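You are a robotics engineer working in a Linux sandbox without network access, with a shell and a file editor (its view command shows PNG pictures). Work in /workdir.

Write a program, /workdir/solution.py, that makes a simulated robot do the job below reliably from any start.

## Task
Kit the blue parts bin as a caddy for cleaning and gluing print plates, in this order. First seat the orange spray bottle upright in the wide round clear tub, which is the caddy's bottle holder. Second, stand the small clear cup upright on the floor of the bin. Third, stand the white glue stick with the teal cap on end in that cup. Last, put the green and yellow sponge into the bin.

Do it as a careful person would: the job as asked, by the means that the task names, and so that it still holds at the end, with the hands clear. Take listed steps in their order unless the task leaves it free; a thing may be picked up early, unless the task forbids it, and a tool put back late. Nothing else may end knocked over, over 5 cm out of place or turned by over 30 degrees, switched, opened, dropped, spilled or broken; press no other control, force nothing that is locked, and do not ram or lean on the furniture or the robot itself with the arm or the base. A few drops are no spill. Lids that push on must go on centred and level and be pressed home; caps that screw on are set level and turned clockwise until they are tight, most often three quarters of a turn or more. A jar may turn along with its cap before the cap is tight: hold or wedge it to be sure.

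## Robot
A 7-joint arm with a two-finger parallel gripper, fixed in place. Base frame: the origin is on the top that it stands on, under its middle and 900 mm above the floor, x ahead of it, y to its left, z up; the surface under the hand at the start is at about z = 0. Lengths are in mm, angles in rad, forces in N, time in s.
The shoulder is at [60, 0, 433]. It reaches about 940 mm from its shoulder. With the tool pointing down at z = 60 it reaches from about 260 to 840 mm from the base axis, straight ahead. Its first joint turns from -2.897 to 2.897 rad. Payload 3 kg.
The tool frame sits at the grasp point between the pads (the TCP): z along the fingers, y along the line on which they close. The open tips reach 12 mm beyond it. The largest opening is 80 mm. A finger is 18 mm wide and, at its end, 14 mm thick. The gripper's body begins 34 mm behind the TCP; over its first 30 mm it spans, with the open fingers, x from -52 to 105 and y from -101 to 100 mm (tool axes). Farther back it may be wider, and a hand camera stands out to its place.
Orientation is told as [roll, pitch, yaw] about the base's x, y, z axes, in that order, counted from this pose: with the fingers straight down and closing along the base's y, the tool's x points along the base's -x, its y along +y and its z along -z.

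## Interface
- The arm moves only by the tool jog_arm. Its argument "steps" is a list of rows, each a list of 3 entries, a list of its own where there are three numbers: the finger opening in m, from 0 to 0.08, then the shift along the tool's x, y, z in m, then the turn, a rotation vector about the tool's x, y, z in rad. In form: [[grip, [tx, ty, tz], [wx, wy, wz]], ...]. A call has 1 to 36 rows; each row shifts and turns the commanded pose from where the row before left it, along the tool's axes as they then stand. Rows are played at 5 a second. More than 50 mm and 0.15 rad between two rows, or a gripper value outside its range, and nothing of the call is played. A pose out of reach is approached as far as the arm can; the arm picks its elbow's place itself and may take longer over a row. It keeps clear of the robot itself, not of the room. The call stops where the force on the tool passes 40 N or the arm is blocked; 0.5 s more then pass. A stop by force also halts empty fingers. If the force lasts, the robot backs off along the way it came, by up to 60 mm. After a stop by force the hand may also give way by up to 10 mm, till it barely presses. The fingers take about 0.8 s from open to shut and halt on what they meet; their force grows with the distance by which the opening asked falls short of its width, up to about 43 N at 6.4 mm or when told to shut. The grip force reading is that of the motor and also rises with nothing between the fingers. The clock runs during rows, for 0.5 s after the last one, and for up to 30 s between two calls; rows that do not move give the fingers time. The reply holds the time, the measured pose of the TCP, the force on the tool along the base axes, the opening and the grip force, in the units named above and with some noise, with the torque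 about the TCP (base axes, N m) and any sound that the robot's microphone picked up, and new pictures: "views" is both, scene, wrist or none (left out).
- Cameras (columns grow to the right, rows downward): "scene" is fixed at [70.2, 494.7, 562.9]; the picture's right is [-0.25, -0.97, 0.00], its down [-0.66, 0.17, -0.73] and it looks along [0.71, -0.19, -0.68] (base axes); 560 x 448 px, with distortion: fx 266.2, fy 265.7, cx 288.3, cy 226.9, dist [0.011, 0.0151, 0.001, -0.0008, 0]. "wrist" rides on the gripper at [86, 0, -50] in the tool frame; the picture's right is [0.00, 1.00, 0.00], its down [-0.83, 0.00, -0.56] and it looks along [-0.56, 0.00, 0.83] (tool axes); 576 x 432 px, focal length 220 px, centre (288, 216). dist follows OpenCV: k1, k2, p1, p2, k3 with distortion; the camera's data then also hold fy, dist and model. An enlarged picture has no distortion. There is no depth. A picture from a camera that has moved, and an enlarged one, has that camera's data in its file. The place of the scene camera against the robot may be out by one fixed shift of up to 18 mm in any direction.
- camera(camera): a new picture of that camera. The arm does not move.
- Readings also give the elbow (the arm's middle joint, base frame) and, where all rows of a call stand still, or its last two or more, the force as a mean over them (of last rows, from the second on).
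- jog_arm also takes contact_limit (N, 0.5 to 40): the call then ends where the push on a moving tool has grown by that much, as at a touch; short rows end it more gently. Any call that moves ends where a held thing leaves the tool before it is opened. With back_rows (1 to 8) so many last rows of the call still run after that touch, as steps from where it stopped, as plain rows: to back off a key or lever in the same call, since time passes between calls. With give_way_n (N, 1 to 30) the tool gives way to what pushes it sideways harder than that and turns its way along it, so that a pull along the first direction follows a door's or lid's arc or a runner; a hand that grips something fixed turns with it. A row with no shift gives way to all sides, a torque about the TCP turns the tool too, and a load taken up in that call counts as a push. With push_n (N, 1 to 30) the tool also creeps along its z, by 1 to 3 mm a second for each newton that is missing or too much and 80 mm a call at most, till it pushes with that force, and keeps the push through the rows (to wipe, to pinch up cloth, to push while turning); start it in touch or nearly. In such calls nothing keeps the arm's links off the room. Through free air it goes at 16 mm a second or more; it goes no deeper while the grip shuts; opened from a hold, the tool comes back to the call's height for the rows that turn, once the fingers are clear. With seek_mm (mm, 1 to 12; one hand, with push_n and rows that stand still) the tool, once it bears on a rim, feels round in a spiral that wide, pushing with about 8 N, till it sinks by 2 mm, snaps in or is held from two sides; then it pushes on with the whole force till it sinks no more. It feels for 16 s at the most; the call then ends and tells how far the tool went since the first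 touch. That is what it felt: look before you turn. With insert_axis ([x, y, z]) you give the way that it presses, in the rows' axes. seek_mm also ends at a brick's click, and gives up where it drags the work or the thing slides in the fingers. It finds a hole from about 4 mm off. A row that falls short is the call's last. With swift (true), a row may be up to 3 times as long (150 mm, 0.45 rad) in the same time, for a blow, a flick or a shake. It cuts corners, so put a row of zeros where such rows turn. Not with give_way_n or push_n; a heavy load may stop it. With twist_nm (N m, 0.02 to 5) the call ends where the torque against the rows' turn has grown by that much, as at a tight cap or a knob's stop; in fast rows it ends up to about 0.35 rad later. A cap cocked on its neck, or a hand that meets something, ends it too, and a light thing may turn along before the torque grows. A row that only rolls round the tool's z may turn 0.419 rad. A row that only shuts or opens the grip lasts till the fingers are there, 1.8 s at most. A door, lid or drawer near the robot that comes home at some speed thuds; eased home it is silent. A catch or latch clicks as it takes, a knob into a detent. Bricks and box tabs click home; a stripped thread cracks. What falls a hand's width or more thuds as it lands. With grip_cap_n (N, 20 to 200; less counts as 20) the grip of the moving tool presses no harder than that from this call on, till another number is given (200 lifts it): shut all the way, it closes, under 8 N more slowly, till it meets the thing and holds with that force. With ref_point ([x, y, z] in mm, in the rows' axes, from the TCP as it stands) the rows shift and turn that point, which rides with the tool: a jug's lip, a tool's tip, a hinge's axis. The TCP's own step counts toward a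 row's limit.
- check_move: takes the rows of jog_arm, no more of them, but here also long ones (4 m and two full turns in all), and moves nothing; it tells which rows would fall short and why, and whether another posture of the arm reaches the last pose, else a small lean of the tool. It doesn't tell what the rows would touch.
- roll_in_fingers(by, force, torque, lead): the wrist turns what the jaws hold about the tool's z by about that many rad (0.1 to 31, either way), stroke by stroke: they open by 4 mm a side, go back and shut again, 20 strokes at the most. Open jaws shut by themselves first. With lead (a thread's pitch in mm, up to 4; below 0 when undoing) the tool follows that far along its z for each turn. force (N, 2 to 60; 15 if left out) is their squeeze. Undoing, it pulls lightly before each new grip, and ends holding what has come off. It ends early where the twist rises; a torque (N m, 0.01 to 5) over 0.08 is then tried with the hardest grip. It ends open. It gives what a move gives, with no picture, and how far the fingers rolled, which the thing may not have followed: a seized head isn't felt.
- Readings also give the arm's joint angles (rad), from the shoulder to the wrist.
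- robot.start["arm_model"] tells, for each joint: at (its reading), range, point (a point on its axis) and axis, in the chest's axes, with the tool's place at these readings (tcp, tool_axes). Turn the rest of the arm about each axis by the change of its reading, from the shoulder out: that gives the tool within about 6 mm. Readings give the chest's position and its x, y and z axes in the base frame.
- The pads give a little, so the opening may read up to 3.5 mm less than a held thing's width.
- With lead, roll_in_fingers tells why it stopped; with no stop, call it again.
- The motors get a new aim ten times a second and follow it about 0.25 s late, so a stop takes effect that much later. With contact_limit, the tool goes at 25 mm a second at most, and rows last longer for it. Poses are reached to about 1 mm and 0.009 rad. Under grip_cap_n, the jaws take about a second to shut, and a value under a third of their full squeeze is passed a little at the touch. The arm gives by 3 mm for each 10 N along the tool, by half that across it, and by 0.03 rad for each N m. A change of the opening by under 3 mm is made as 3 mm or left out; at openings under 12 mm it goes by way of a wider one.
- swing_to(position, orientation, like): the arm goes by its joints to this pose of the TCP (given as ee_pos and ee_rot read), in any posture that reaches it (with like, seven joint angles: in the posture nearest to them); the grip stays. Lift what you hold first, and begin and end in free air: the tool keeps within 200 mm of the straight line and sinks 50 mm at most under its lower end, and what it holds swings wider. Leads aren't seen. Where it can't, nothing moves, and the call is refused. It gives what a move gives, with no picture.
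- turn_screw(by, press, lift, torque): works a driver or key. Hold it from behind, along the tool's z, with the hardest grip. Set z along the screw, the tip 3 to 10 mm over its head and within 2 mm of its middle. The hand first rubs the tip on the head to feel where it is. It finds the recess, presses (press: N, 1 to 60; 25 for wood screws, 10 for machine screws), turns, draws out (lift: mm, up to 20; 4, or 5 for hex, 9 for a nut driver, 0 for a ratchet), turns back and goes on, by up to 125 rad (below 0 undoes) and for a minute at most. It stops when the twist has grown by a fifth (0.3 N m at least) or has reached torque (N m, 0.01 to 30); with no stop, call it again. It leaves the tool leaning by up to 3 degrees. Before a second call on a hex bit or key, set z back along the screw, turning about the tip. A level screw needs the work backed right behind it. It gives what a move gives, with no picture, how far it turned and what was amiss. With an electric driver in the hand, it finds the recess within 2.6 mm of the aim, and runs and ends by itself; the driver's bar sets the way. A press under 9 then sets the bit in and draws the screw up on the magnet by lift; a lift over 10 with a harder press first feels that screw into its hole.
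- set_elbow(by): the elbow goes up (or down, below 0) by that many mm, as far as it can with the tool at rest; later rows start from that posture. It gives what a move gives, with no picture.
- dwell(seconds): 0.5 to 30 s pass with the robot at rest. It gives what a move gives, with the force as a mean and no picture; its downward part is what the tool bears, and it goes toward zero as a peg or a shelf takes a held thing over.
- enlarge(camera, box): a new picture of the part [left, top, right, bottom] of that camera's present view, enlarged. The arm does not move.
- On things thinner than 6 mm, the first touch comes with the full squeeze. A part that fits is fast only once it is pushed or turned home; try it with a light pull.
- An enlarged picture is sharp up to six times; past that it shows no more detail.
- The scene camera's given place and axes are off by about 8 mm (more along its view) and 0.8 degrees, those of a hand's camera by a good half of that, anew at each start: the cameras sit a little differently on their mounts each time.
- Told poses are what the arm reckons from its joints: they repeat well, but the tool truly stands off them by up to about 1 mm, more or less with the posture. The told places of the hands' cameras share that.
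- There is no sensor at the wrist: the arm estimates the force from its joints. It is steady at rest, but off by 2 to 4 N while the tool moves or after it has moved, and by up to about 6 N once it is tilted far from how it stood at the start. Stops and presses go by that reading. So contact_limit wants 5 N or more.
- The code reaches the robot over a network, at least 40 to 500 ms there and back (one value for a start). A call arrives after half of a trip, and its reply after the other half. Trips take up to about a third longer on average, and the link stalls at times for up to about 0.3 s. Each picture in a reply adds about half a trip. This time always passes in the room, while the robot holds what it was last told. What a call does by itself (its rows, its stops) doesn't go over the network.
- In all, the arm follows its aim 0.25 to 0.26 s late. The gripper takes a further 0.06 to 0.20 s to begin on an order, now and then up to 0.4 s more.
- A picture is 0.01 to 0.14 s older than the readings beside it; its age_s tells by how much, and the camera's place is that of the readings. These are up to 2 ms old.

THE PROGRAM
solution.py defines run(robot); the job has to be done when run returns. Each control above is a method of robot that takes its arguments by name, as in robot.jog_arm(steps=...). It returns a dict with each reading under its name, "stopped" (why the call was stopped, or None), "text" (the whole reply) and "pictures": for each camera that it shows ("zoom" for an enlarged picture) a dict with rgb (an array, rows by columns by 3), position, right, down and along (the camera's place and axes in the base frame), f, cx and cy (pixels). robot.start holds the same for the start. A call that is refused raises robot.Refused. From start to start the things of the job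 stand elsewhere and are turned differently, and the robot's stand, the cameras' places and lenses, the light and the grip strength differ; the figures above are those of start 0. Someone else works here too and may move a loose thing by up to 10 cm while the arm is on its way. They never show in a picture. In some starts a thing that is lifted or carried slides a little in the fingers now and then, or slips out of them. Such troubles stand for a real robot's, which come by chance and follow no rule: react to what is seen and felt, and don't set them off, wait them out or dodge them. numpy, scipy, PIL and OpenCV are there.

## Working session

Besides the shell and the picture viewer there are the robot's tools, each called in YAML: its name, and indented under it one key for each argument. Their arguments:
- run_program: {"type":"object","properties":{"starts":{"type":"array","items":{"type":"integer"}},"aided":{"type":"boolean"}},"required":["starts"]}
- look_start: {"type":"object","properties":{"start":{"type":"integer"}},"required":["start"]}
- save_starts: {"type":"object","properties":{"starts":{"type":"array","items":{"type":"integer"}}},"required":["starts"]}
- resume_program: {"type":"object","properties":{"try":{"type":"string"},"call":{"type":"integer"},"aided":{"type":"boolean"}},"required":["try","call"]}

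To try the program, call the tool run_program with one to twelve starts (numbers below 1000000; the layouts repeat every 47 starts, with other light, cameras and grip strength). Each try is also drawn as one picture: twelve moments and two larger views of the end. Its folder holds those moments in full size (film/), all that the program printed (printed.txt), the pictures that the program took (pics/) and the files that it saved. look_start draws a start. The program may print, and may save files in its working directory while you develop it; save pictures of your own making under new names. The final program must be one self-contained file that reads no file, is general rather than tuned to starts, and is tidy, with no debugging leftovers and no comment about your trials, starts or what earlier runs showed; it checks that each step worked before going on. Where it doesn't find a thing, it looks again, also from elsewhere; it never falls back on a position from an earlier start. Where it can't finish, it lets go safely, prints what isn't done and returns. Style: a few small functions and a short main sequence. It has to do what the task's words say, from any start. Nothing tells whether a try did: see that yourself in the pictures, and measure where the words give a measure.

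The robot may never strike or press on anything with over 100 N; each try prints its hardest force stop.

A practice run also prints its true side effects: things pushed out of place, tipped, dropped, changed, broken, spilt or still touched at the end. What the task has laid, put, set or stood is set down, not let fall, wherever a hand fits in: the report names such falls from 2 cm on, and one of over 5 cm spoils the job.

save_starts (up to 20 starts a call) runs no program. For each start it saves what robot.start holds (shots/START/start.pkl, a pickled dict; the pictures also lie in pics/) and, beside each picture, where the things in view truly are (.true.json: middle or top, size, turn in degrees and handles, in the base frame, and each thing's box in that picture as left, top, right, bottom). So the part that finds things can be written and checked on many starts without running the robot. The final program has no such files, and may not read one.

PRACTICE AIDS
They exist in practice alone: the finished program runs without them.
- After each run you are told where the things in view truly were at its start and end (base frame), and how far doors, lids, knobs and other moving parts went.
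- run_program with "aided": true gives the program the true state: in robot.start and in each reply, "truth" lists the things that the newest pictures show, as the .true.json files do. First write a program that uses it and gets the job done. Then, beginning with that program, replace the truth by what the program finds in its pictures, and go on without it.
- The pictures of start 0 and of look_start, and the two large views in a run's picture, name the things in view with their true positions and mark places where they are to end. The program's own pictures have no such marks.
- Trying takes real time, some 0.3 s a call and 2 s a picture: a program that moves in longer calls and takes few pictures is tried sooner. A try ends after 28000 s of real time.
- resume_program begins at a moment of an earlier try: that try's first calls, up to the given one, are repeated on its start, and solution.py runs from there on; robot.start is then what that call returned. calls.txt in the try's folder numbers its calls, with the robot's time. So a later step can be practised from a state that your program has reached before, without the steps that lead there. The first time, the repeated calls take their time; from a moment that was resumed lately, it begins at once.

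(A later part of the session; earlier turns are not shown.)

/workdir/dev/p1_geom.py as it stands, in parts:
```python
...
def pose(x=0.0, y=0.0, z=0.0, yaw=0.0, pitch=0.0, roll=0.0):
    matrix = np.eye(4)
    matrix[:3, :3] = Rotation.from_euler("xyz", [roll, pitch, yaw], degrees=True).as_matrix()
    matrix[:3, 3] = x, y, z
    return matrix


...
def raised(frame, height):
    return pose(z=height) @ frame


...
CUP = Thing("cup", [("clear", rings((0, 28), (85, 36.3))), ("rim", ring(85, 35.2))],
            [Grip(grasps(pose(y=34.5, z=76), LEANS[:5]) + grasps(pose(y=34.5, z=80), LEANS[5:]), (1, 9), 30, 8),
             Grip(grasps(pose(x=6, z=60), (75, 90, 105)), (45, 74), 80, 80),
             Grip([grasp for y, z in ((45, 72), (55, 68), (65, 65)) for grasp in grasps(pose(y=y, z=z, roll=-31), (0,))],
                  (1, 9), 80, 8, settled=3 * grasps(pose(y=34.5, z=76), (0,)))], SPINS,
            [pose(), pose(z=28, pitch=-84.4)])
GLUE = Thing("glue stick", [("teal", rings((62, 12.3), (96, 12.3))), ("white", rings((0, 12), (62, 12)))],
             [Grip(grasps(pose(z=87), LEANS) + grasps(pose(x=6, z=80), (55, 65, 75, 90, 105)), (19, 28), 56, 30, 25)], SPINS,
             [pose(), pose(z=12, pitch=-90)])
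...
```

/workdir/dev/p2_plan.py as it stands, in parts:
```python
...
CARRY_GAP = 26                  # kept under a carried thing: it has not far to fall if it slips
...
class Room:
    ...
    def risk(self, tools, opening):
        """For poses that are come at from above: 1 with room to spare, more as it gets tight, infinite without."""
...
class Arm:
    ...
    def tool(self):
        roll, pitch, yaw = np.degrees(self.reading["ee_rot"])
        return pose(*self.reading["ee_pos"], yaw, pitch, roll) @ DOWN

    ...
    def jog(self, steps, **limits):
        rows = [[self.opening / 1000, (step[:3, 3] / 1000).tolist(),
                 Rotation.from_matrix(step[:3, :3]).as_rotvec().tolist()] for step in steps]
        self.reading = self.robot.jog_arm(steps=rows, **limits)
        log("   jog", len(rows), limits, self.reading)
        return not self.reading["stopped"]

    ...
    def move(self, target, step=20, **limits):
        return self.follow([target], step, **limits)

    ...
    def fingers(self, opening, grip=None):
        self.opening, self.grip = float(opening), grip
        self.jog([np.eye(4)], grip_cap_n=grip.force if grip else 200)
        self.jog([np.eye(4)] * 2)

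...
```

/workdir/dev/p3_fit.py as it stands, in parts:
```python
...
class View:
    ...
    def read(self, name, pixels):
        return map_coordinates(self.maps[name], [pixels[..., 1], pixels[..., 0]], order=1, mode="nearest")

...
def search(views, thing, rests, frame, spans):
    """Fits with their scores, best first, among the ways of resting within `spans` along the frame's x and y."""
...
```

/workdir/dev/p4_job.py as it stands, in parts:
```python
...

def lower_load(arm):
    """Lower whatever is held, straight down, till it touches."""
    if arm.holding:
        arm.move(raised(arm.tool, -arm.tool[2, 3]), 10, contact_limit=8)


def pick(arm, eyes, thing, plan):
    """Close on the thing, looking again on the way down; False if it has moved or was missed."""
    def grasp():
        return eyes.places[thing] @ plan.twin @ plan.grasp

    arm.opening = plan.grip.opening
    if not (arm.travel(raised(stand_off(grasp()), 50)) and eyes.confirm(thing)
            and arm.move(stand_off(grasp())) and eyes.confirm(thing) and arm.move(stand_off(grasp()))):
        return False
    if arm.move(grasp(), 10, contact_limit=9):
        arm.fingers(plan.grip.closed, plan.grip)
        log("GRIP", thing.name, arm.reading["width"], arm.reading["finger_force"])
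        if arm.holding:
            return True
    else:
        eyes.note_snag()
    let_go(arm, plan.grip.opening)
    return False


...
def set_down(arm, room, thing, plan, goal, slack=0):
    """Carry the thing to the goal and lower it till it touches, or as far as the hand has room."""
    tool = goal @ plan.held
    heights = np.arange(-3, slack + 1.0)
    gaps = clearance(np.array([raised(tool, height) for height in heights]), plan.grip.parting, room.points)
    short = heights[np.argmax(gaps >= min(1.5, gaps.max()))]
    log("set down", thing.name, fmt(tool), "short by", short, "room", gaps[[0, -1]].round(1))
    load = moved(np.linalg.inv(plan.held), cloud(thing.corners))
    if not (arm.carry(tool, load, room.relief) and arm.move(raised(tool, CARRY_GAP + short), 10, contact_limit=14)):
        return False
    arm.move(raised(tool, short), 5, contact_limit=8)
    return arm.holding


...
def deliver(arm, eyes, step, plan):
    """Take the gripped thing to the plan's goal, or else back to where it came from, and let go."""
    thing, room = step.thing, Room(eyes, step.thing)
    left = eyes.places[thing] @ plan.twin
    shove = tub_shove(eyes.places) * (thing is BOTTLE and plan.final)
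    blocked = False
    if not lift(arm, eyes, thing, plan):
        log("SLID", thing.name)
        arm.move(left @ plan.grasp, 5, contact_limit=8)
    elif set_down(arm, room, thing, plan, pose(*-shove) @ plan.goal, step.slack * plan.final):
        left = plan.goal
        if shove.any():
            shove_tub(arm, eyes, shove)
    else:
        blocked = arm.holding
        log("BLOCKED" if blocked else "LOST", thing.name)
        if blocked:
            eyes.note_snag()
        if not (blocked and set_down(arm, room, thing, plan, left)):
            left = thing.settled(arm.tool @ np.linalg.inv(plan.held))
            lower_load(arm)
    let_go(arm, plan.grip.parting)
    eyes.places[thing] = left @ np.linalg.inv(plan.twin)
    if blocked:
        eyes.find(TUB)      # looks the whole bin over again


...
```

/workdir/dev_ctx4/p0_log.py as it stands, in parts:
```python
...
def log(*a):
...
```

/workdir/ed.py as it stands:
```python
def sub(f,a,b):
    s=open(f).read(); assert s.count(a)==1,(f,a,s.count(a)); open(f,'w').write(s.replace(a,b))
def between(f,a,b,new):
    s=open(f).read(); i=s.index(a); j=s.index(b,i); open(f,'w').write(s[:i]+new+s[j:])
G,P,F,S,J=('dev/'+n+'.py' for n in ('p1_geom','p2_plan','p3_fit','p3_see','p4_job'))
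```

run_program:
  starts: [11,13,15,16,18,19]
  aided: true

```text
start 11: the program ran to its end; ended at 610 s after 296 calls; force stops 0; side effects: none; picture: runs/018_start11/film.png
truly, at the start (base frame, mm): alcohol spray bottle middle [604.0, 57.0, 112.0], turned -26.0 degrees; sample tub middle [700.0, -300.0, 45.0], turned 180.0 degrees; rinsing cup middle [917.0, -57.0, 43.0], turned -136.0 degrees; sample bin top [750.0, -300.0, 4.0], turned -90.0 degrees; glue stick middle [268.0, -116.0, 49.0], turned 92.0 degrees; sponge middle [469.0, -99.0, 16.0]; parts bin middle [750.0, -300.0, 63.0], turned -90.0 degrees; small spray bottle trigger middle [577.0, 70.0, 180.0], turned to -0.0 degrees (shut 0.0, open 20.0)
truly, at the end (base frame, mm): alcohol spray bottle middle [697.0, -290.0, 120.0], turned -105.0 degrees; sample tub middle [700.0, -300.0, 45.0], turned 180.0 degrees; rinsing cup middle [820.0, -276.0, 47.0], turned 58.0 degrees; sample bin top [750.0, -300.0, 4.0], turned -90.0 degrees; glue stick middle [818.0, -276.0, 57.0], turned -42.0 degrees; sponge middle [794.0, -331.0, 52.0]; parts bin middle [750.0, -300.0, 63.0], turned -90.0 degrees; small spray bottle trigger middle [705.0, -261.0, 188.0], turned to -0.0 degrees (shut 0.0, open 20.0); penguin figurine middle [789.0, -169.0, 27.0], turned -160.0 degrees; fox figurine middle [729.0, -168.0, 25.0], turned 170.0 degrees; gnome figurine middle [845.0, -172.0, 37.0], turned 165.0 degrees; chick figurine middle [680.0, -172.0, 20.0], turned -150.0 degrees; owl figurine middle [899.0, -168.0, 30.0], turned -170.0 degrees; printed box lid middle [550.0, -330.0, 11.0], turned 180.0 degrees; print offcut middle [596.0, -426.0, 9.0], turned 180.0 degrees; scrap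 tin middle [590.0, -445.0, 30.0], turned 180.0 degrees
truly, parts that move: small spray bottle trigger turns from 0 (shut) to 20 (open) degrees: -0 at the start, -0 to -0 on the way, -0 at the end; kitchen scale tare button slides from 0 (shut) to 2 (open) mm: -0 at the start, -0 to -0 on the way, -0 at the end; green gear turns from 0 (shut) to 360 (open) degrees: -0 at the start, -0 to -0 on the way, -0 at the end; green sun gear turns from 0 (shut) to 360 (open) degrees: 0 at the start, 0 to 0 on the way, 0 at the end; green gear turns from 0 (shut) to 360 (open) degrees: -0 at the start, -0 to -0 on the way, -0 at the end; green planet carrier turns from 0 (shut) to 360 (open) degrees: 0 at the start, 0 to 0 on the way, 0 at the end; green gear turns from 0 (shut) to 360 (open) degrees: -0 at the start, -0 to -0 on the way, -0 at the end

start 13: the program ran to its end; ended at 675 s after 285 calls; force stops 0; side effects: none; picture: runs/018_start13/film.png
truly, at the start (base frame, mm): alcohol spray bottle middle [388.0, 315.0, 112.0], turned -135.0 degrees; sample tub middle [636.0, 212.0, 45.0], turned -135.0 degrees; rinsing cup middle [397.0, 438.0, 43.0], turned -50.0 degrees; sample bin top [672.0, 248.0, 4.0], turned -45.0 degrees; glue stick middle [391.0, 220.0, 49.0], turned -150.0 degrees; sponge middle [488.0, 205.0, 16.0]; parts bin middle [672.0, 248.0, 63.0], turned -45.0 degrees; filament spool middle [740.0, -103.0, 563.0], turned -135.0 degrees; small spray bottle trigger middle [410.0, 337.0, 180.0], turned to -0.0 degrees (shut 0.0, open 20.0); squirrel figurine middle [470.0, -23.0, 28.0], turned 175.0 degrees; sanding block middle [424.0, 113.0, 15.0], turned -47.0 degrees; plastic scraper middle [380.0, 62.0, 6.0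], turned -135.0 degrees; printed box lid middle [552.0, 85.0, 11.0], turned -135.0 degrees; kitchen scale middle [329.0, -60.0, 9.0], turned -135.0 degrees
truly, at the end (base frame, mm): alcohol spray bottle middle [637.0, 202.0, 120.0], turned 120.0 degrees; sample tub middle [636.0, 212.0, 45.0], turned -135.0 degrees; rinsing cup middle [698.0, 315.0, 47.0], turned -90.0 degrees; sample bin top [672.0, 248.0, 4.0], turned -45.0 degrees; glue stick middle [695.0, 317.0, 57.0], turned -111.0 degrees; sponge middle [724.0, 256.0, 52.0]; parts bin middle [672.0, 248.0, 63.0], turned -45.0 degrees; small spray bottle trigger middle [652.0, 176.0, 188.0], turned to -0.0 degrees (shut 0.0, open 20.0); penguin figurine middle [606.0, 368.0, 27.0], turned -115.0 degrees; fox figurine middle [563.0, 327.0, 25.0], turned -145.0 degrees; gnome figurine middle [648.0, 405.0, 37.0], turned -150.0 degrees; chick figurine middle [532.0, 289.0, 20.0], turned -105.0 degrees; owl figurine middle [684.0, 446.0, 30.0], turned -125.0 degrees; printed box lid middle [552.0, 85.0, 11.0], turned -135.0 degrees; scrap tin middle [661.0, 32.0, 30.0], turned -135.0 degrees; sanding block middle [424.0, 113.0, 15.0], turned -47.0 degrees
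truly, parts that move: small spray bottle trigger turns from 0 (shut) to 20 (open) degrees: -0 at the start, -0 to -0 on the way, -0 at the end; kitchen scale tare button slides from 0 (shut) to 2 (open) mm: -0 at the start, -0 to -0 on the way, -0 at the end

start 15: the program ran to its end; ended at 652 s after 303 calls; force stops 0; side effects: none; picture: runs/018_start15/film.png
truly, at the start (base frame, mm): alcohol spray bottle middle [448.0, -440.0, 112.0], turned 26.0 degrees; sample tub middle [283.0, -707.0, 45.0], turned 135.0 degrees; rinsing cup middle [588.0, -672.0, 43.0], turned -138.0 degrees; sample bin top [318.0, -742.0, 4.0], turned -135.0 degrees; glue stick middle [237.0, -190.0, 49.0], turned 79.0 degrees; sponge middle [276.0, -559.0, 16.0]; parts bin middle [318.0, -742.0, 63.0], turned -135.0 degrees; small spray bottle trigger middle [421.0, -454.0, 180.0], turned to -0.0 degrees (shut 0.0, open 20.0)
truly, at the end (base frame, mm): alcohol spray bottle middle [242.0, -677.0, 120.0], turned 16.0 degrees; sample tub middle [254.0, -678.0, 45.0], turned 139.0 degrees; rinsing cup middle [361.0, -734.0, 47.0], turned 50.0 degrees; sample bin top [291.0, -708.0, 4.0], turned -134.0 degrees; glue stick middle [359.0, -736.0, 57.0], turned -69.0 degrees; sponge middle [302.0, -760.0, 52.0]; parts bin middle [291.0, -708.0, 63.0], turned -134.0 degrees; fox figurine middle [397.0, -634.0, 25.0], turned 125.0 degrees; chick figurine middle [359.0, -602.0, 20.0], turned 165.0 degrees; penguin figurine middle [438.0, -677.0, 27.0], turned 155.0 degrees; gnome figurine middle [476.0, -719.0, 37.0], turned 120.0 degrees; owl figurine middle [517.0, -755.0, 30.0], turned 145.0 degrees; printed box lid middle [146.0, -613.0, 11.0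], turned 136.0 degrees; print offcut middle [120.0, -723.0, 9.0], turned 135.0 degrees; scrap tin middle [103.0, -732.0, 30.0], turned 135.0 degrees; print offcut middle [103.0, -732.0, 9.0], turned 141.0 degrees
truly, parts that move: small spray bottle trigger turns from 0 (shut) to 20 (open) degrees: -0 at the start, -0 to -0 on the way, -0 at the end; kitchen scale tare button slides from 0 (shut) to 2 (open) mm: -0 at the start, -0 to -0 on the way, -0 at the end; green gear turns from 0 (shut) to 360 (open) degrees: -0 at the start, -0 to -0 on the way, -0 at the end; green gear turns from 0 (shut) to 360 (open) degrees: -0 at the start, -0 to -0 on the way, -0 at the end; green gear turns from 0 (shut) to 360 (open) degrees: -0 at the start, -0 to -0 on the way, -0 at the end; green sun gear turns from 0 (shut) to 360 (open) degrees: 0 at the start, 0 to 0 on the way, 0 at the end; green planet carrier turns from 0 (shut) to 360 (open) degrees: 0 at the start, 0 to 0 on the way, 0 at the end

start 16: the program ran to its end; ended at 508 s after 235 calls; force stops 0; side effects: none; picture: runs/018_start16/film.png
truly, at the start (base frame, mm): alcohol spray bottle middle [284.0, 241.0, 112.0], turned -144.0 degrees; sample tub middle [707.0, 283.0, 45.0], turned -135.0 degrees; rinsing cup middle [665.0, 568.0, 43.0], turned -125.0 degrees; sample bin top [742.0, 318.0, 4.0], turned -45.0 degrees; glue stick middle [311.0, 170.0, 49.0], turned -50.0 degrees; sponge middle [559.0, 276.0, 16.0]; parts bin middle [742.0, 318.0, 63.0], turned -45.0 degrees; small spray bottle trigger middle [309.0, 259.0, 180.0], turned to -0.0 degrees (shut 0.0, open 20.0); sanding block middle [495.0, 184.0, 15.0], turned -47.0 degrees; chick figurine middle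 [602.0, 359.0, 20.0], turned -105.0 degrees; plastic scraper middle [450.0, 132.0, 6.0], turned -135.0 degrees; fox figurine middle [634.0, 398.0, 25.0], turned -145.0 degrees; printed box lid middle [622.0, 156.0, 11.0], turned -135.0 degrees
truly, at the end (base frame, mm): alcohol spray bottle middle [708.0, 273.0, 120.0], turned 120.0 degrees; sample tub middle [707.0, 283.0, 45.0], turned -135.0 degrees; rinsing cup middle [770.0, 386.0, 47.0], turned 170.0 degrees; sample bin top [742.0, 318.0, 4.0], turned -45.0 degrees; glue stick middle [771.0, 386.0, 57.0], turned 76.0 degrees; sponge middle [796.0, 328.0, 52.0]; parts bin middle [742.0, 318.0, 63.0], turned -45.0 degrees; small spray bottle trigger middle [723.0, 246.0, 188.0], turned to -0.0 degrees (shut 0.0, open 20.0); penguin figurine middle [677.0, 439.0, 27.0], turned -115.0 degrees; fox figurine middle [634.0, 398.0, 25.0], turned -145.0 degrees; gnome figurine middle [719.0, 476.0, 37.0], turned -150.0 degrees; chick figurine middle [602.0, 359.0, 20.0], turned -105.0 degrees; owl figurine middle [755.0, 517.0, 30.0], turned -125.0 degrees; printed box lid middle [622.0, 156.0, 11.0], turned -135.0 degrees; scrap tin middle [732.0, 103.0, 30.0], turned -135.0 degrees; sanding block middle [495.0, 184.0, 15.0], turned -47.0 degrees
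truly, parts that move: small spray bottle trigger turns from 0 (shut) to 20 (open) degrees: -0 at the start, -0 to -0 on the way, -0 at the end; kitchen scale tare button slides from 0 (shut) to 2 (open) mm: -0 at the start, -0 to -0 on the way, -0 at the end; green gear turns from 0 (shut) to 360 (open) degrees: -0 at the start, -0 to -0 on the way, -0 at the end; green gear turns from 0 (shut) to 360 (open) degrees: -0 at the start, -0 to -0 on the way, -0 at the end

start 18: the program ran to its end; ended at 493 s after 227 calls; force stops 0; side effects: none; picture: runs/018_start18/film.png
truly, at the start (base frame, mm): alcohol spray bottle middle [487.0, 386.0, 112.0], turned 9.0 degrees; sample tub middle [672.0, 248.0, 45.0], turned -135.0 degrees; rinsing cup middle [520.0, 558.0, 43.0], turned 99.0 degrees; glue stick middle [275.0, 124.0, 49.0], turned -154.0 degrees; sponge middle [361.0, 287.0, 16.0]; parts bin middle [707.0, 283.0, 63.0], turned -45.0 degrees; small spray bottle trigger middle [457.0, 381.0, 180.0], turned to -0.0 degrees (shut 0.0, open 20.0); sanding block middle [460.0, 149.0, 15.0], turned -47.0 degrees; chick figurine middle [567.0, 324.0, 20.0], turned -105.0 degrees; fox figurine middle [599.0, 362.0, 25.0], turned -145.0 degrees; plastic scraper middle [415.0, 97.0, 6.0], turned -135.0 degrees
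truly, at the end (base frame, mm): alcohol spray bottle middle [665.0, 253.0, 120.0], turned -60.0 degrees; sample tub middle [672.0, 248.0, 45.0], turned -135.0 degrees; rinsing cup middle [737.0, 350.0, 47.0], turned 66.0 degrees; sample bin top [707.0, 283.0, 4.0], turned -45.0 degrees; glue stick middle [737.0, 350.0, 57.0], turned -48.0 degrees; sponge middle [761.0, 292.0, 52.0]; parts bin middle [707.0, 283.0, 63.0], turned -45.0 degrees; small spray bottle trigger middle [649.0, 280.0, 188.0], turned to -0.0 degrees (shut 0.0, open 20.0); penguin figurine middle [642.0, 403.0, 27.0], turned -115.0 degrees; fox figurine middle [599.0, 362.0, 25.0], turned -145.0 degrees; gnome figurine middle [683.0, 441.0, 37.0], turned -150.0 degrees; chick figurine middle [567.0, 324.0, 20.0], turned -105.0 degrees; owl figurine middle [719.0, 482.0, 30.0], turned -125.0 degrees; printed box lid middle [587.0, 120.0, 11.0], turned -135.0 degrees; scrap tin middle [696.0, 67.0, 30.0], turned -135.0 degrees; sanding block middle [460.0, 149.0, 15.0], turned -47.0 degrees
truly, parts that move: small spray bottle trigger turns from 0 (shut) to 20 (open) degrees: -0 at the start, -0 to -0 on the way, -0 at the end; kitchen scale tare button slides from 0 (shut) to 2 (open) mm: -0 at the start, -0 to -0 on the way, -0 at the end; green gear turns from 0 (shut) to 360 (open) degrees: -0 at the start, -0 to -0 on the way, -0 at the end; green sun gear turns from 0 (shut) to 360 (open) degrees: 0 at the start, 0 to 0 on the way, 0 at the end

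start 19: the program ran to its end; ended at 485 s after 227 calls; force stops 0; side effects: none; picture: runs/018_start19/film.png
truly, at the start (base frame, mm): alcohol spray bottle middle [335.0, 251.0, 112.0], turned -176.0 degrees; sample tub middle [672.0, 247.0, 45.0], turned -135.0 degrees; rinsing cup middle [506.0, 413.0, 43.0], turned -155.0 degrees; sample bin top [707.0, 283.0, 4.0], turned -45.0 degrees; glue stick middle [399.0, 457.0, 49.0], turned 148.0 degrees; sponge middle [523.0, 240.0, 16.0]; parts bin middle [707.0, 283.0, 63.0], turned -45.0 degrees; small spray bottle trigger middle [366.0, 253.0, 180.0], turned to -0.0 degrees (shut 0.0, open 20.0); filament spool middle [450.0, -393.0, 563.0], turned -135.0 degrees; filament spool middle [775.0, -68.0, 563.0], turned -135.0 degrees; kitchen scale middle [364.0, -25.0, 9.0], turned -135.0 degrees; squirrel figurine middle [505.0, 13.0, 28.0], turned 175.0 degrees; kitchen scale tare button middle [264.0, -3.0, 19.0], slid to -0.0 (shut 0.0, open 2.0); plastic scraper middle [415.0, 97.0, 6.0], turned -135.0 degrees; toy sailboat middle [319.0, -157.0, 24.0], turned -125.0 degrees; cracked print middle [264.0, -104.0, 14.0], turned -155.0 degrees
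truly, at the end (base frame, mm): alcohol spray bottle middle [671.0, 236.0, 120.0], turned 120.0 degrees; sample tub middle [672.0, 247.0, 45.0], turned -135.0 degrees; rinsing cup middle [735.0, 346.0, 47.0], turned 167.0 degrees; sample bin top [707.0, 283.0, 4.0], turned -45.0 degrees; glue stick middle [736.0, 342.0, 57.0], turned 103.0 degrees; sponge middle [760.0, 290.0, 52.0]; parts bin middle [707.0, 283.0, 63.0], turned -45.0 degrees; small spray bottle trigger middle [686.0, 209.0, 188.0], turned to -0.0 degrees (shut 0.0, open 20.0); penguin figurine middle [642.0, 403.0, 27.0], turned -115.0 degrees; fox figurine middle [599.0, 362.0, 25.0], turned -145.0 degrees; gnome figurine middle [684.0, 440.0, 37.0], turned -150.0 degrees; chick figurine middle [567.0, 324.0, 20.0], turned -105.0 degrees; owl figurine middle [719.0, 482.0, 30.0], turned -125.0 degrees; printed box lid middle [587.0, 120.0, 11.0], turned -135.0 degrees; scrap tin middle [697.0, 67.0, 30.0], turned -135.0 degrees; sanding block middle [460.0, 148.0, 15.0], turned -47.0 degrees
truly, parts that move: small spray bottle trigger turns from 0 (shut) to 20 (open) degrees: -0 at the start, -0 to -0 on the way, -0 at the end; kitchen scale tare button slides from 0 (shut) to 2 (open) mm: -0 at the start, -0 to -0 on the way, -0 at the end
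```

```bash
cd /workdir; cat > sh.sh <<'E'
#!/bin/bash
# sh.sh RUN...: unusual events only
for r in "$@"; do echo "=== $r"; python - "$r" <<'P'
import sys,re
L=open(f'runs/{sys.argv[1]}/log.txt').read().split('\n'); out=[]
for l in L:
    if l.startswith('plan'):
        w=l.split(); out.append(f"\n {w[1][:4]} t{w[w.index('take')+1]} l{w[w.index('leave')+1]} d{w[w.index('direct')+1]}")
    elif l.startswith('  staged'): out.append('S'+l.split()[1]+l.split()[-1])
    elif l.startswith('GRIP'): out.append('G'+l.split()[-2])
    elif l.startswith('set down'): out.append('short'+re.search(r'short by (\S+)',l)[1])
    elif re.match('SLID|LOST|BLOCKED|   SHORT',l): out.append(l.strip())
    elif 'STOP' in l and not ("'contact_limit': 8" in l and re.search('row [36]: the force',l)): out.append('STOP('+re.search(r'jog (.*?) t=(\S+) p=(\[.*?\])',l).expand(r'\1 t=\2 \3')+l.split('STOP stopped')[1][:40]+')')
    elif 'heard' in l or 'sound' in l: out.append('SOUND '+l.split('TEXT')[-1][:80])
    elif l.startswith('see'):
        m=re.match(r'see (#\d+) (near by|\w+) ([a-z ]+) ([0-9.-]+) \[(.*?)\].*?err \[(.*?)\]',l)
        if m and m[2] in('survey','confirm','study'):
            e=[float(x) for x in m[6].split(',')]
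            if max(map(abs,e))>4.5 or float(m[4])<0.33: out.append(f"[{m[1]} {m[2][:4]} {m[3][:4]} {m[4]} e{e}]")
print(' '.join(out).replace('\n ',' | '))
P
cat runs/$r/printed.txt; done
E
./sh.sh 018_start{11,13,15,16,18,19}
```

```text
=== 018_start11
 | spra t1.0 l1.0 d2.0 G23.9 short-3.0  | cup t1.3 l3.1 d9.5 S7.5[1.3] G5.3 short-3.0  | cup t1.0 l3.1 d4.1 G4.7 SLID cup  | cup t1.0 l3.1 d4.1 G4.3 short15.0  | glue t1.1 l2.8 d4.4 G25.1 short1.0  | spon t3.7 l2.6 dinf S10.8[4.8] G42.2 short-3.0  | spon t1.0 l2.6 d3.6 G19.2 short12.0
=== 018_start13
 | spra t1.0 l1.0 d2.0 G24.0 short-3.0  | cup t1.0 l2.6 d3.6 G5.2 short13.0  | glue t1.0 l2.7 d3.7 G24.4 SLID glue stick STOP(6 {'contact_limit': 8} t=344.5 [390.4, 218.9, 103.2] in row 4: the force on the tool changed)  | glue t1.0 l2.7 d3.7 G24.6 STOP(4 {} t=407.5 [389.7, 218.2, 113.1] in row 4: the held thing left the tool;) SLID glue stick  | glue t1.0 l2.7 d3.7 G24.9 short2.0  | spon t6.5 l2.6 dinf S13.0[6.5] G41.9 short-3.0  | spon t1.0 l2.6 d3.6 G18.8 short12.0
=== 018_start15
G3.0  | spra t1.0 l1.0 d2.0 G23.9 short-3.0  | cup t1.2 l2.6 d7.8 S6.9[1.2] G5.8 short-3.0  | cup t1.0 l2.6 d3.6 G5.1 short13.0  | glue t1.1 l2.7 d4.0 G24.8 short6.0  | spon t9.5 l2.6 dinf S21.2[9.5]  | spon t6.6 l2.6 dinf S12.9[6.6] G41.9 short-3.0  | spon t1.0 l2.6 d3.6 G18.9 short12.0
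=== 018_start16
 | spra t1.0 l1.0 d2.1 G24.0 short-3.0  | cup t1.1 l3.1 d5.4 G4.3 short17.0  | glue t1.1 l2.7 d3.8 G24.5 short2.0  | spon t4.7 l2.6 dinf S11.2[4.7] G41.8 short-3.0  | spon t1.0 l2.6 d3.6 G18.7 short12.0
=== 018_start18
 | spra t1.0 l1.0 d2.0 G24.0 short-3.0  | cup t1.0 l2.6 d3.6 G3.9 short13.0  | glue t1.1 l2.6 d3.9 G24.6 short2.0  | spon t1.1 l2.6 dinf S7.5[1.1] G41.4 short-3.0  | spon t1.0 l2.6 d3.6 G18.9 short12.0
=== 018_start19
 | spra t1.0 l1.0 d2.0 G24.2 short-3.0  | cup t1.0 l2.6 d3.6 G4.7 short13.0  | glue t1.0 l2.6 d3.6 G24.6 short-2.0  | spon t4.7 l2.8 dinf S11.4[4.7] G41.3 short-3.0  | spon t1.0 l2.8 d3.9 G19.1 short12.0
```

```bash
cd /workdir && grep -B6 -A7 "^SLID" runs/018_start13/log.txt runs/018_start11/log.txt | sed -E 's/ q=\[[^]]*\]//; s/runs[^ ]*txt.//; s/ r=\[[^]]*\]//; s/ rpy\[[^]]*\]//' | cut -c1-190
```

```text
   jog 1 {'grip_cap_n': 25} t=338.6 p=[390.3, 219.0, 86.6] F=[-3.2, 0.7, -0.6] w=24.4 ff=25.1
   jog 2 {} t=339.9 p=[390.3, 219.0, 86.6] F=[-3.2, 0.7, -0.7] w=24.4 ff=25.7
GRIP glue stick 24.4 25.7
see #34 sag glue stick 0.72 [390.3, 219.3, -0.9] err [-0.7, -0.9, -0.9] 0.5
   jog 4 {} t=342.2 p=[390.0, 219.1, 112.4] F=[-1.5, -1.9, -1.7] w=23.7 ff=22.6
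see #35 sag glue stick 0.66 [390.3, 219.3, 8.6] err [-1.7, -0.9, -0.4] 17.0
SLID glue stick
   jog 6 {'contact_limit': 8} t=344.5 p=[390.4, 218.9, 103.2] F=[-1.4, -1.4, 0.4] w=23.7 ff=22.8 STOP stopped in row 4: the force on the tool changed by as much as was asked; the commanded p
   jog 1 {'grip_cap_n': 200} t=346.3 p=[390.4, 218.9, 103.2] F=[-1.1, -1.3, -0.4] w=29.7 ff=0.1
   jog 2 {} t=347.6 p=[390.4, 218.9, 103.2] F=[-1.2, -1.3, -0.4] w=29.7 ff=0.1
   jog 6 {} t=349.6 p=[390.0, 218.5, 148.2] F=[-1.6, 0.6, -3.0] w=29.7 ff=0.0
   jog 27 {} t=355.9 p=[361.0, 245.8, 299.9] F=[-0.5, -0.2, -0.8] w=29.7 ff=0.0
   elbow t=357.2 p=[360.9, 245.8, 299.9] F=[-0.5, -0.2, -0.9] w=29.7 ff=0.0 TEXT out of reach, approached as far as the arm can: row 1
   jog 1 {} t=358.3 p=[360.9, 245.8, 299.9] F=[-0.5, -0.2, -0.9] w=29.7 ff=0.0
--
   jog 5 {'contact_limit': 9} t=401.6 p=[389.8, 218.5, 87.5] F=[0.7, 0.1, 1.1] w=55.6 ff=0.2
   jog 1 {'grip_cap_n': 25} t=403.6 p=[389.8, 218.5, 87.5] F=[0.3, 0.2, 1.5] w=24.6 ff=25.2
   jog 2 {} t=404.9 p=[389.8, 218.5, 87.5] F=[0.3, 0.3, 1.3] w=24.6 ff=25.2
GRIP glue stick 24.6 25.2
see #41 sag glue stick 0.69 [389.9, 218.3, -1.5] err [-1.2, -0.6, -1.5] 2.0
   jog 4 {} t=407.5 p=[389.7, 218.2, 113.1] F=[-0.2, 0.7, -2.2] w=7.0 ff=0.1 STOP stopped in row 4: the held thing left the tool; the commanded pose is now the measured one
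SLID glue stick
   jog 6 {'contact_limit': 8} t=408.9 p=[389.4, 218.2, 110.9] F=[0.6, 1.3, -0.6] w=0.0 ff=0.1 STOP stopped in row 3: the force on the tool changed by as much as was asked; the commanded pose
   jog 1 {'grip_cap_n': 200} t=410.4 p=[389.3, 218.1, 110.7] F=[0.9, 1.2, -1.2] w=30.0 ff=0.1
   jog 2 {} t=411.7 p=[389.3, 218.2, 110.7] F=[1.0, 1.1, -1.2] w=30.0 ff=0.2
   jog 6 {} t=413.8 p=[389.7, 217.6, 155.4] F=[-0.3, 1.0, -2.4] w=30.0 ff=0.0
   jog 27 {} t=420.1 p=[360.4, 245.0, 300.6] F=[-1.2, -1.4, 0.8] w=30.0 ff=0.0
   jog 1 {} t=421.1 p=[360.4, 246.2, 299.5] F=[-2.0, -2.0, 0.7] w=30.0 ff=0.1
   jog 32 {} t=429.0 p=[382.0, 179.2, 300.4] F=[-1.2, 1.8, -0.2] w=30.0 ff=0.1
--
   jog 1 {'grip_cap_n': 20} t=296.3 p=[599.4, -73.8, 77.4] F=[1.2, 1.2, 1.9] w=4.7 ff=21.7
   jog 2 {} t=297.2 p=[599.5, -73.8, 77.4] F=[1.2, 1.4, 1.6] w=4.7 ff=21.9
GRIP cup 4.7 21.9
see #34 sag cup 0.43 [616.8, -43.2, 1.2] err [1.6, 2.5, 1.2] tilt 2 0.5
   jog 4 {} t=298.8 p=[599.0, -73.7, 102.5] F=[-0.4, 0.3, -1.4] w=4.3 ff=21.4
see #35 sag cup 0.34 [616.8, -43.2, 16.7] err [2.6, 3.5, -4.3] tilt 4 11.0
SLID cup
   jog 6 {'contact_limit': 8} t=301.0 p=[599.6, -75.0, 80.1] F=[0.4, 0.3, 2.0] w=4.3 ff=21.1 STOP stopped in row 6: the force on the tool changed by as much as was asked; the commanded pose 
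   jog 1 {'grip_cap_n': 200} t=302.2 p=[598.4, -75.0, 79.0] F=[1.3, 1.1, 1.2] w=8.7 ff=0.1
   jog 2 {} t=303.2 p=[598.4, -75.0, 79.0] F=[0.9, 1.1, 1.3] w=8.7 ff=0.0
   jog 6 {} t=305.0 p=[597.9, -74.4, 124.1] F=[-0.7, 0.8, -0.3] w=8.7 ff=0.1
   jog 11 {} t=307.7 p=[654.3, -58.4, 300.2] F=[-0.4, 0.9, -0.7] w=8.7 ff=0.0
   elbow t=308.6 p=[654.2, -58.4, 300.3] F=[-0.8, 0.9, -0.3] w=8.7 ff=0.1 TEXT out of reach, approached as far as the arm can: row 1
   jog 1 {} t=309.3 p=[654.2, -58.4, 300.3] F=[-0.8, 0.9, -0.7] w=8.7 ff=0.1
```

```bash
cd /workdir && python - <<'E'
from ed import *
sub(J,'''        arm.move(left @ plan.grasp, 5, contact_limit=8)
''','''        lower_load(arm, CARRY_GAP)
''')
between(J,"def lower_load(arm","def pick(",'''def lower_load(arm, most):
    """Lower whatever is held, straight down, till it touches."""
    if arm.holding:
        arm.move(raised(arm.tool, -most), 5, contact_limit=8)


''')
sub(J,"            lower_load(arm)\n    let_go","            lower_load(arm, arm.tool[2, 3])\n    let_go")
sub(J,"            lower_load(arm)\n            let_go","            lower_load(arm, arm.tool[2, 3])\n            let_go")
E
cat > dev/x_lie.py <<'E'

_set_down = set_down
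DROP = {CUP, GLUE}
def set_down(arm, room, thing, plan, goal, slack=0):
    if thing in DROP:
        DROP.discard(thing)
        rng = np.random.default_rng(int(abs(arm.tool[0, 3]) * 10))
        arm.move(raised(arm.tool, 20))
        for _ in range(200):
            a = rng.uniform(0, 360); c = pose(*arm.tool[:3, 3])
            t = c @ pose(yaw=a) @ pose(pitch=50) @ pose(yaw=-a) @ np.linalg.inv(c) @ arm.tool
            if room.risk(t[None], 60)[0] < 3: break
        log("TOPPLE", thing.name, a)
        arm.move(t); arm.fingers(70); arm.jog([np.eye(4)] * 6)
        return False
    return _set_down(arm, room, thing, plan, goal, slack)
E
./build.sh dev/x_lie.py; cat build.sh; python -c "import solution"
```

```text
#!/bin/bash
cd /workdir; cat dev/p1_geom.py dev/p0_log.py dev/p2_plan.py dev/p3_fit.py dev/p3_see.py dev/p4_job.py $1 > solution.py; python3 -m py_compile solution.py
```

run_program:
  starts: [19,13,8]
  aided: true

```text
start 19: the program ran to its end; ended at 702 s after 337 calls; force stops 0; side effects: none; picture: runs/019_start19/film.png
truly, at the start (base frame, mm): alcohol spray bottle middle [335.0, 251.0, 112.0], turned -176.0 degrees; sample tub middle [672.0, 247.0, 45.0], turned -135.0 degrees; rinsing cup middle [506.0, 413.0, 43.0], turned -155.0 degrees; sample bin top [707.0, 283.0, 4.0], turned -45.0 degrees; glue stick middle [399.0, 457.0, 49.0], turned 148.0 degrees; sponge middle [523.0, 240.0, 16.0]; parts bin middle [707.0, 283.0, 63.0], turned -45.0 degrees; small spray bottle trigger middle [366.0, 253.0, 180.0], turned to -0.0 degrees (shut 0.0, open 20.0); filament spool middle [450.0, -393.0, 563.0], turned -135.0 degrees; filament spool middle [775.0, -68.0, 563.0], turned -135.0 degrees; kitchen scale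 middle [364.0, -25.0, 9.0], turned -135.0 degrees; squirrel figurine middle [505.0, 13.0, 28.0], turned 175.0 degrees; kitchen scale tare button middle [264.0, -3.0, 19.0], slid to -0.0 (shut 0.0, open 2.0); plastic scraper middle [415.0, 97.0, 6.0], turned -135.0 degrees; toy sailboat middle [319.0, -157.0, 24.0], turned -125.0 degrees; cracked print middle [264.0, -104.0, 14.0], turned -155.0 degrees
truly, at the end (base frame, mm): alcohol spray bottle middle [671.0, 235.0, 120.0], turned 120.0 degrees; sample tub middle [672.0, 247.0, 45.0], turned -135.0 degrees; rinsing cup middle [734.0, 350.0, 47.0], turned -73.0 degrees; sample bin top [707.0, 283.0, 4.0], turned -45.0 degrees; glue stick middle [736.0, 352.0, 57.0], turned -165.0 degrees; sponge middle [760.0, 290.0, 52.0]; parts bin middle [707.0, 283.0, 63.0], turned -45.0 degrees; small spray bottle trigger middle [686.0, 209.0, 188.0], turned to -0.0 degrees (shut 0.0, open 20.0); fox figurine middle [618.0, 355.0, 25.0], turned -127.0 degrees; penguin figurine middle [642.0, 403.0, 27.0], turned -115.0 degrees; gnome figurine middle [684.0, 440.0, 37.0], turned -150.0 degrees; chick figurine middle [567.0, 323.0, 20.0], turned -104.0 degrees; owl figurine middle [719.0, 482.0, 30.0], turned -125.0 degrees; printed box lid middle [587.0, 120.0, 11.0], turned -135.0 degrees; scrap tin middle [697.0, 67.0, 30.0], turned -135.0 degrees; sanding block middle [460.0, 148.0, 15.0], turned -47.0 degrees
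truly, parts that move: small spray bottle trigger turns from 0 (shut) to 20 (open) degrees: -0 at the start, -0 to -0 on the way, -0 at the end; kitchen scale tare button slides from 0 (shut) to 2 (open) mm: -0 at the start, -0 to -0 on the way, -0 at the end

start 13: the program ran to its end; ended at 872 s after 370 calls; force stops 0; side effects: none; picture: runs/019_start13/film.png
truly, at the start (base frame, mm): alcohol spray bottle middle [388.0, 315.0, 112.0], turned -135.0 degrees; sample tub middle [636.0, 212.0, 45.0], turned -135.0 degrees; rinsing cup middle [397.0, 438.0, 43.0], turned -50.0 degrees; sample bin top [672.0, 248.0, 4.0], turned -45.0 degrees; glue stick middle [391.0, 220.0, 49.0], turned -150.0 degrees; sponge middle [488.0, 205.0, 16.0]; parts bin middle [672.0, 248.0, 63.0], turned -45.0 degrees; filament spool middle [740.0, -103.0, 563.0], turned -135.0 degrees; small spray bottle trigger middle [410.0, 337.0, 180.0], turned to -0.0 degrees (shut 0.0, open 20.0); squirrel figurine middle [470.0, -23.0, 28.0], turned 175.0 degrees; sanding block middle [424.0, 113.0, 15.0], turned -47.0 degrees; plastic scraper middle [380.0, 62.0, 6.0], turned -135.0 degrees; printed box lid middle [552.0, 85.0, 11.0], turned -135.0 degrees; kitchen scale middle [329.0, -60.0, 9.0], turned -135.0 degrees
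truly, at the end (base frame, mm): alcohol spray bottle middle [638.0, 202.0, 120.0], turned 120.0 degrees; sample tub middle [636.0, 212.0, 45.0], turned -135.0 degrees; rinsing cup middle [699.0, 315.0, 47.0], turned -67.0 degrees; sample bin top [672.0, 248.0, 4.0], turned -45.0 degrees; glue stick middle [697.0, 314.0, 57.0], turned 101.0 degrees; sponge middle [724.0, 257.0, 52.0]; parts bin middle [672.0, 248.0, 63.0], turned -45.0 degrees; small spray bottle trigger middle [653.0, 176.0, 188.0], turned to -0.0 degrees (shut 0.0, open 20.0); penguin figurine middle [606.0, 368.0, 27.0], turned -115.0 degrees; gnome figurine middle [648.0, 405.0, 37.0], turned -150.0 degrees; fox figurine middle [563.0, 327.0, 25.0], turned -145.0 degrees; chick figurine middle [532.0, 289.0, 20.0], turned -105.0 degrees; owl figurine middle [684.0, 446.0, 30.0], turned -125.0 degrees; printed box lid middle [552.0, 85.0, 11.0], turned -135.0 degrees; scrap tin middle [661.0, 32.0, 30.0], turned -135.0 degrees; sanding block middle [424.0, 113.0, 15.0], turned -47.0 degrees
truly, parts that move: small spray bottle trigger turns from 0 (shut) to 20 (open) degrees: -0 at the start, -0 to -0 on the way, -0 at the end; kitchen scale tare button slides from 0 (shut) to 2 (open) mm: -0 at the start, -0 to -0 on the way, -0 at the end

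start 8: the program ran to its end; ended at 666 s after 295 calls; force stops 0; side effects: none; picture: runs/019_start8/film.png
truly, at the start (base frame, mm): alcohol spray bottle middle [420.0, 341.0, 112.0], turned 164.0 degrees; sample tub middle [636.0, 212.0, 45.0], turned -135.0 degrees; rinsing cup middle [539.0, 442.0, 43.0], turned -123.0 degrees; sample bin top [672.0, 248.0, 4.0], turned -45.0 degrees; glue stick middle [300.0, 306.0, 49.0], turned 65.0 degrees; sponge middle [488.0, 205.0, 16.0]; parts bin middle [672.0, 248.0, 63.0], turned -45.0 degrees; filament spool middle [740.0, -103.0, 563.0], turned -135.0 degrees; squirrel figurine middle [470.0, -23.0, 28.0], turned 175.0 degrees; kitchen scale middle [329.0, -60.0, 9.0], turned -135.0 degrees; plastic scraper middle [380.0, 62.0, 6.0], turned -135.0 degrees; sanding block middle [424.0, 113.0, 15.0], turned -47.0 degrees; printed box lid middle [552.0, 85.0, 11.0], turned -135.0 degrees; small spray bottle trigger middle [449.0, 333.0, 180.0], turned to -0.0 degrees (shut 0.0, open 20.0); filament spool middle [495.0, -240.0, 34.0], turned -115.0 degrees; kitchen scale tare button middle [229.0, -38.0, 19.0], slid to -0.0 (shut 0.0, open 2.0)
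truly, at the end (base frame, mm): alcohol spray bottle middle [637.0, 202.0, 120.0], turned 120.0 degrees; sample tub middle [636.0, 212.0, 45.0], turned -135.0 degrees; rinsing cup middle [699.0, 315.0, 47.0], turned -25.0 degrees; glue stick middle [216.0, 233.0, 13.0], turned 121.0 degrees; sponge middle [488.0, 205.0, 16.0]; parts bin middle [672.0, 248.0, 63.0], turned -45.0 degrees; sanding block middle [424.0, 113.0, 15.0], turned -47.0 degrees; plastic scraper middle [380.0, 62.0, 6.0], turned -135.0 degrees; kitchen scale tare button middle [229.0, -38.0, 19.0], slid to -0.0 (shut 0.0, open 2.0); chick figurine middle [532.0, 289.0, 20.0], turned -105.0 degrees
truly, parts that move: small spray bottle trigger turns from 0 (shut) to 20 (open) degrees: -0 at the start, -0 to -0 on the way, -0 at the end; kitchen scale tare button slides from 0 (shut) to 2 (open) mm: -0 at the start, -0 to -0 on the way, -0 at the end
Stopped: the glue stick did not get to its place
Not done: stand the glue stick in the cup
Not done: put the sponge into the bin
```

```bash
cd /workdir && ./sh.sh 019_start{19,13,8}; for s in 19 13 8; do grep -A400 TOPPLE runs/019_start$s/log.txt | grep -E "TOPPLE|^see.*(cup|glue).*(tilt|-9|-8)|  grasp" | grep -v sag | cut -c1-170 | head -22; echo; done
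```

```text
=== 019_start19
 | spra t1.0 l1.0 d2.0 G24.2 short-3.0  | cup t1.0 l2.6 d3.6 G4.7 LOST cup [#31 stud cup 0.17 e[-6.4, 7.0, -10.4]]  | cup t1.0 l2.6 d3.6 G4.7 short13.0  | glue t1.0 l2.7 d3.7 G24.6 LOST glue stick [#45 stud glue -0.00 e[-43.7, -86.5, 35.0]]  | glue t10.5 l2.7 dinf S18.0[10.8] G24.2 short-3.0  | glue t1.0 l2.7 d3.7 G25.0 short-2.0  | spon t4.6 l2.6 dinf S11.1[4.6] G41.7 short-3.0  | spon t1.0 l2.6 d3.6 G18.3 short12.0
=== 019_start13
 | spra t1.0 l1.0 d2.0 G24.0 short-3.0  | cup t1.0 l2.6 d3.6 [#26 conf cup 0.04 e[-26.7, -63.2, 0.0]] [#29 stud cup 0.03 e[-13.3, -49.8, 0.0]]  | cup t1.0 l2.6 d3.6 G4.6 LOST cup [#36 stud cup 0.21 e[4.4, -1.5, -10.4]]  | cup t1.0 l2.6 d3.6 G5.2 short13.0  | glue t1.0 l2.7 d3.7 G24.9 LOST glue stick [#50 stud glue -0.00 e[-75.4, 47.3, 19.0]]  | glue t8.8 l2.7 d294.7 S14.7[8.8] G24.0 short-3.0  | glue t1.0 l2.7 d3.7 G24.9 SLID glue stick STOP(6 {'contact_limit': 8} t=605.9 [403.0, 362.2, 98.9] in row 5: the force on the tool changed)  | glue t1.0 l2.7 d3.7 G24.4 short-2.0  | spon t4.7 l2.6 dinf S11.1[4.7] G41.5 short-3.0  | spon t1.0 l2.6 d3.6 G19.1 short12.0
=== 019_start8
 | spra t1.0 l1.0 d2.0 G24.0 short-3.0  | cup t1.0 l2.6 d3.6 G3.8 LOST cup  | cup t1.0 l2.6 d3.6 G3.8 short13.0  | glue t1.0 l2.7 d3.7 G24.8 LOST glue stick [#45 stud glue 0.21 e[34.3, 19.1, 35.0]]  | glue tinf l2.7 dinf  | glue tinf l2.7 dinf  | glue tinf l2.7 dinf  | glue tinf l2.7 dinf  | glue tinf l2.7 dinf  | glue tinf l2.7 dinf  | glue tinf l2.7 dinf  | glue tinf l2.7 dinf
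Stopped: the glue stick did not get to its place
Not done: stand the glue stick in the cup
Not done: put the sponge into the bin
TOPPLE cup 128.2256094370706
see #31 study cup 0.17 [580.4, 344.3, 28.0] rpy[-84.2, -14.9, 37.8] err [-6.4, 7.0, -10.4]
see #31 tilted cup 0.20 [509.5, 397.3, 64.7] rpy[119.4, -86.4, 32.9] err [-12.9, 7.5, 20.8]
  grasp [0.0, 34.5, 76.0] rpy[180.0, 0.0, 180.0] goal in bin [-31.0, 69.0, 4.0] rpy[0.0, 0.0, -135.0] True
  grasp [0.0, 0.0, 87.0] rpy[180.0, 0.0, 180.0] goal in bin [-26.9, 66.4, 8.0] rpy[0.0, 0.0, 150.0] True
see #39 confirm glue stick 0.74 [398.8, 455.5, 0.0] rpy[0.0, 0.0, -83.1] err [-0.2, -1.5, 0.0]
TOPPLE glue stick 43.9145810966203
see #45 study glue stick -0.00 [351.3, 408.5, 0.0] rpy[0.0, 0.0, -75.0] err [-43.7, -86.5, 35.0] tilt 90
see #45 near by glue stick 0.74 [378.1, 447.9, 12.0] rpy[-109.8, -90.0, 0.0] err [-0.6, -2.0, -1.0] tilt 90
see #45 tilted glue stick 0.80 [378.1, 448.2, 16.0] rpy[-100.7, -66.9, -10.0] err [-0.6, -1.7, -0.5] tilt 90
see #45 tilted glue stick 0.33 [424.9, 595.5, -13.0] rpy[11.4, -72.1, 63.0] err [18.0, 56.3, -11.5] tilt 90
see #45 tilted glue stick 0.33 [421.7, 589.5, -24.0] rpy[14.9, -60.3, 59.6] err [16.9, 53.6, -14.0] tilt 90
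  grasp [6.0, 0.0, 80.0] rpy[180.0, 55.0, -0.0] goal in bin [-313.9, -101.0, -0.0] rpy[0.0, 0.0, 15.0] False
see #46 confirm glue stick 0.84 [378.3, 448.6, 12.0] rpy[-109.5, -90.0, 0.0] err [-0.6, -1.1, -1.0] tilt 90
see #47 confirm glue stick 0.84 [378.1, 448.6, 12.0] rpy[-109.8, -90.0, 0.0] err [-0.6, -1.2, -1.0] tilt 90
  grasp [0.0, 0.0, 87.0] rpy[180.0, 0.0, 180.0] goal in bin [-26.9, 66.4, 8.0] rpy[0.0, 0.0, 150.0] True
  grasp [30.0, 0.0, 7.0] rpy[180.0, 0.0, -0.0] goal in bin [-194.8, -160.2, 48.0] rpy[-30.0, -90.0, 0.0] False
  grasp [39.0, -17.0, 0.0] rpy[-90.0, 0.0, 90.0] goal in bin [32.0, 43.0, 52.0] rpy[-45.0, -90.0, 0.0] True

TOPPLE cup 17.223818506057373
see #36 study cup 0.21 [369.2, 473.7, 28.0] rpy[-69.3, 74.0, -88.1] err [4.4, -1.5, -10.4]
  grasp [0.0, 34.5, 76.0] rpy[180.0, 0.0, 180.0] goal in bin [-31.0, 69.0, 4.0] rpy[0.0, 0.0, -135.0] True
  grasp [0.0, 0.0, 87.0] rpy[180.0, -5.0, 180.0] goal in bin [-28.2, 66.6, 8.0] rpy[0.0, 0.0, 44.9] True
TOPPLE glue stick 312.5878835494025
see #50 study glue stick -0.00 [345.6, 268.3, 0.0] rpy[0.0, 0.0, -135.0] err [-75.4, 47.3, 19.0] tilt 70
see #50 near by glue stick 0.40 [380.0, 248.1, 12.0] rpy[142.5, -90.0, 0.0] err [-2.9, -2.1, -17.0] tilt 70
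see #50 tilted glue stick 0.79 [382.3, 244.7, 11.5] rpy[7.5, -69.4, 142.1] err [0.3, 1.3, -0.8] tilt 70
see #50 tilted glue stick 0.79 [382.5, 244.8, 11.1] rpy[0.1, -69.2, 149.9] err [0.3, 1.4, -0.9] tilt 70
see #50 tilted glue stick 0.79 [382.3, 244.4, 11.0] rpy[-25.0, -66.8, 177.1] err [0.3, 1.1, -0.9] tilt 70
  grasp [6.0, 0.0, 80.0] rpy[180.0, -55.0, 180.0] goal in bin [-271.2, -111.1, 0.0] rpy[0.0, 0.0, 89.9] False
see #51 confirm glue stick 0.81 [382.0, 243.7, 11.5] rpy[7.5, -69.4, 142.1] err [0.0, 0.3, -0.8] tilt 70
see #52 confirm glue stick 0.72 [382.6, 244.6, 11.5] rpy[7.5, -69.4, 141.4] err [0.4, 0.8, -0.8] tilt 70
  grasp [0.0, 0.0, 87.0] rpy[180.0, 0.0, 180.0] goal in bin [-28.2, 66.6, 8.0] rpy[0.0, 0.0, -135.1] True
  grasp [0.0, 0.0, 87.0] rpy[180.0, 0.0, 180.0] goal in bin [-28.2, 66.6, 8.0] rpy[0.0, 0.0, -135.1] True
  grasp [30.0, 0.0, 7.0] rpy[180.0, 0.0, -0.0] goal in bin [-228.6, -119.5, 48.0] rpy[-30.1, -90.0, 0.0] False
  grasp [39.0, -17.0, 0.0] rpy[-90.0, 0.0, 90.0] goal in bin [32.0, 43.0, 52.0] rpy[-45.0, -90.0, 0.0] True

TOPPLE cup 103.34585157125497
  grasp [0.0, 34.5, 76.0] rpy[180.0, 0.0, 180.0] goal in bin [-31.0, 69.0, 4.0] rpy[0.0, 0.0, -135.0] True
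  grasp [0.0, 0.0, 87.0] rpy[180.0, 0.0, 180.0] goal in bin [-28.4, 68.2, 8.0] rpy[0.0, 0.0, 150.2] True
TOPPLE glue stick 58.67908751500585
see #45 study glue stick 0.21 [250.3, 252.1, -0.0] rpy[0.0, 0.0, -85.1] err [34.3, 19.1, 35.0] tilt 90
see #45 near by glue stick 0.78 [259.5, 257.8, 12.0] rpy[30.1, -90.0, 0.0] err [2.0, 0.7, -1.0] tilt 90
see #45 tilted glue stick 0.81 [259.6, 257.7, 15.5] rpy[-111.3, -80.3, 141.4] err [2.3, 0.5, -0.4] tilt 90
see #45 tilted glue stick 0.81 [259.6, 257.6, 15.5] rpy[120.6, -83.2, -90.2] err [2.2, 0.5, -0.4] tilt 90
see #45 tilted glue stick 0.28 [127.9, 179.9, -18.2] rpy[-12.0, -66.7, -136.0] err [-50.2, -30.3, -12.7] tilt 90
see #48 study glue stick 0.81 [259.8, 257.3, 12.0] rpy[30.0, -90.0, 0.0] err [2.3, 0.4, -1.0] tilt 90
see #51 study glue stick 0.82 [259.5, 257.9, 12.0] rpy[30.7, -90.0, 0.0] err [2.3, 0.4, -1.0] tilt 90
see #54 study glue stick 0.81 [259.5, 257.7, 12.0] rpy[30.8, -90.0, 0.0] err [2.3, 0.1, -1.0] tilt 90
see #57 study glue stick 0.81 [259.5, 257.6, 12.0] rpy[30.1, -90.0, 0.0] err [2.0, 0.5, -1.0] tilt 90
see #60 study glue stick 0.81 [259.9, 257.4, 12.0] rpy[29.8, -90.0, 0.0] err [2.3, 0.5, -1.0] tilt 90
see #63 study glue stick 0.81 [259.4, 257.8, 12.0] rpy[30.4, -90.0, 0.0] err [2.0, 0.5, -1.0] tilt 90
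see #66 study glue stick 0.81 [259.8, 257.5, 12.0] rpy[30.1, -90.0, 0.0] err [2.3, 0.5, -1.0] tilt 90
see #69 study glue stick 0.82 [259.6, 257.7, 12.0] rpy[30.7, -90.0, 0.0] err [2.3, 0.2, -1.0] tilt 90
```

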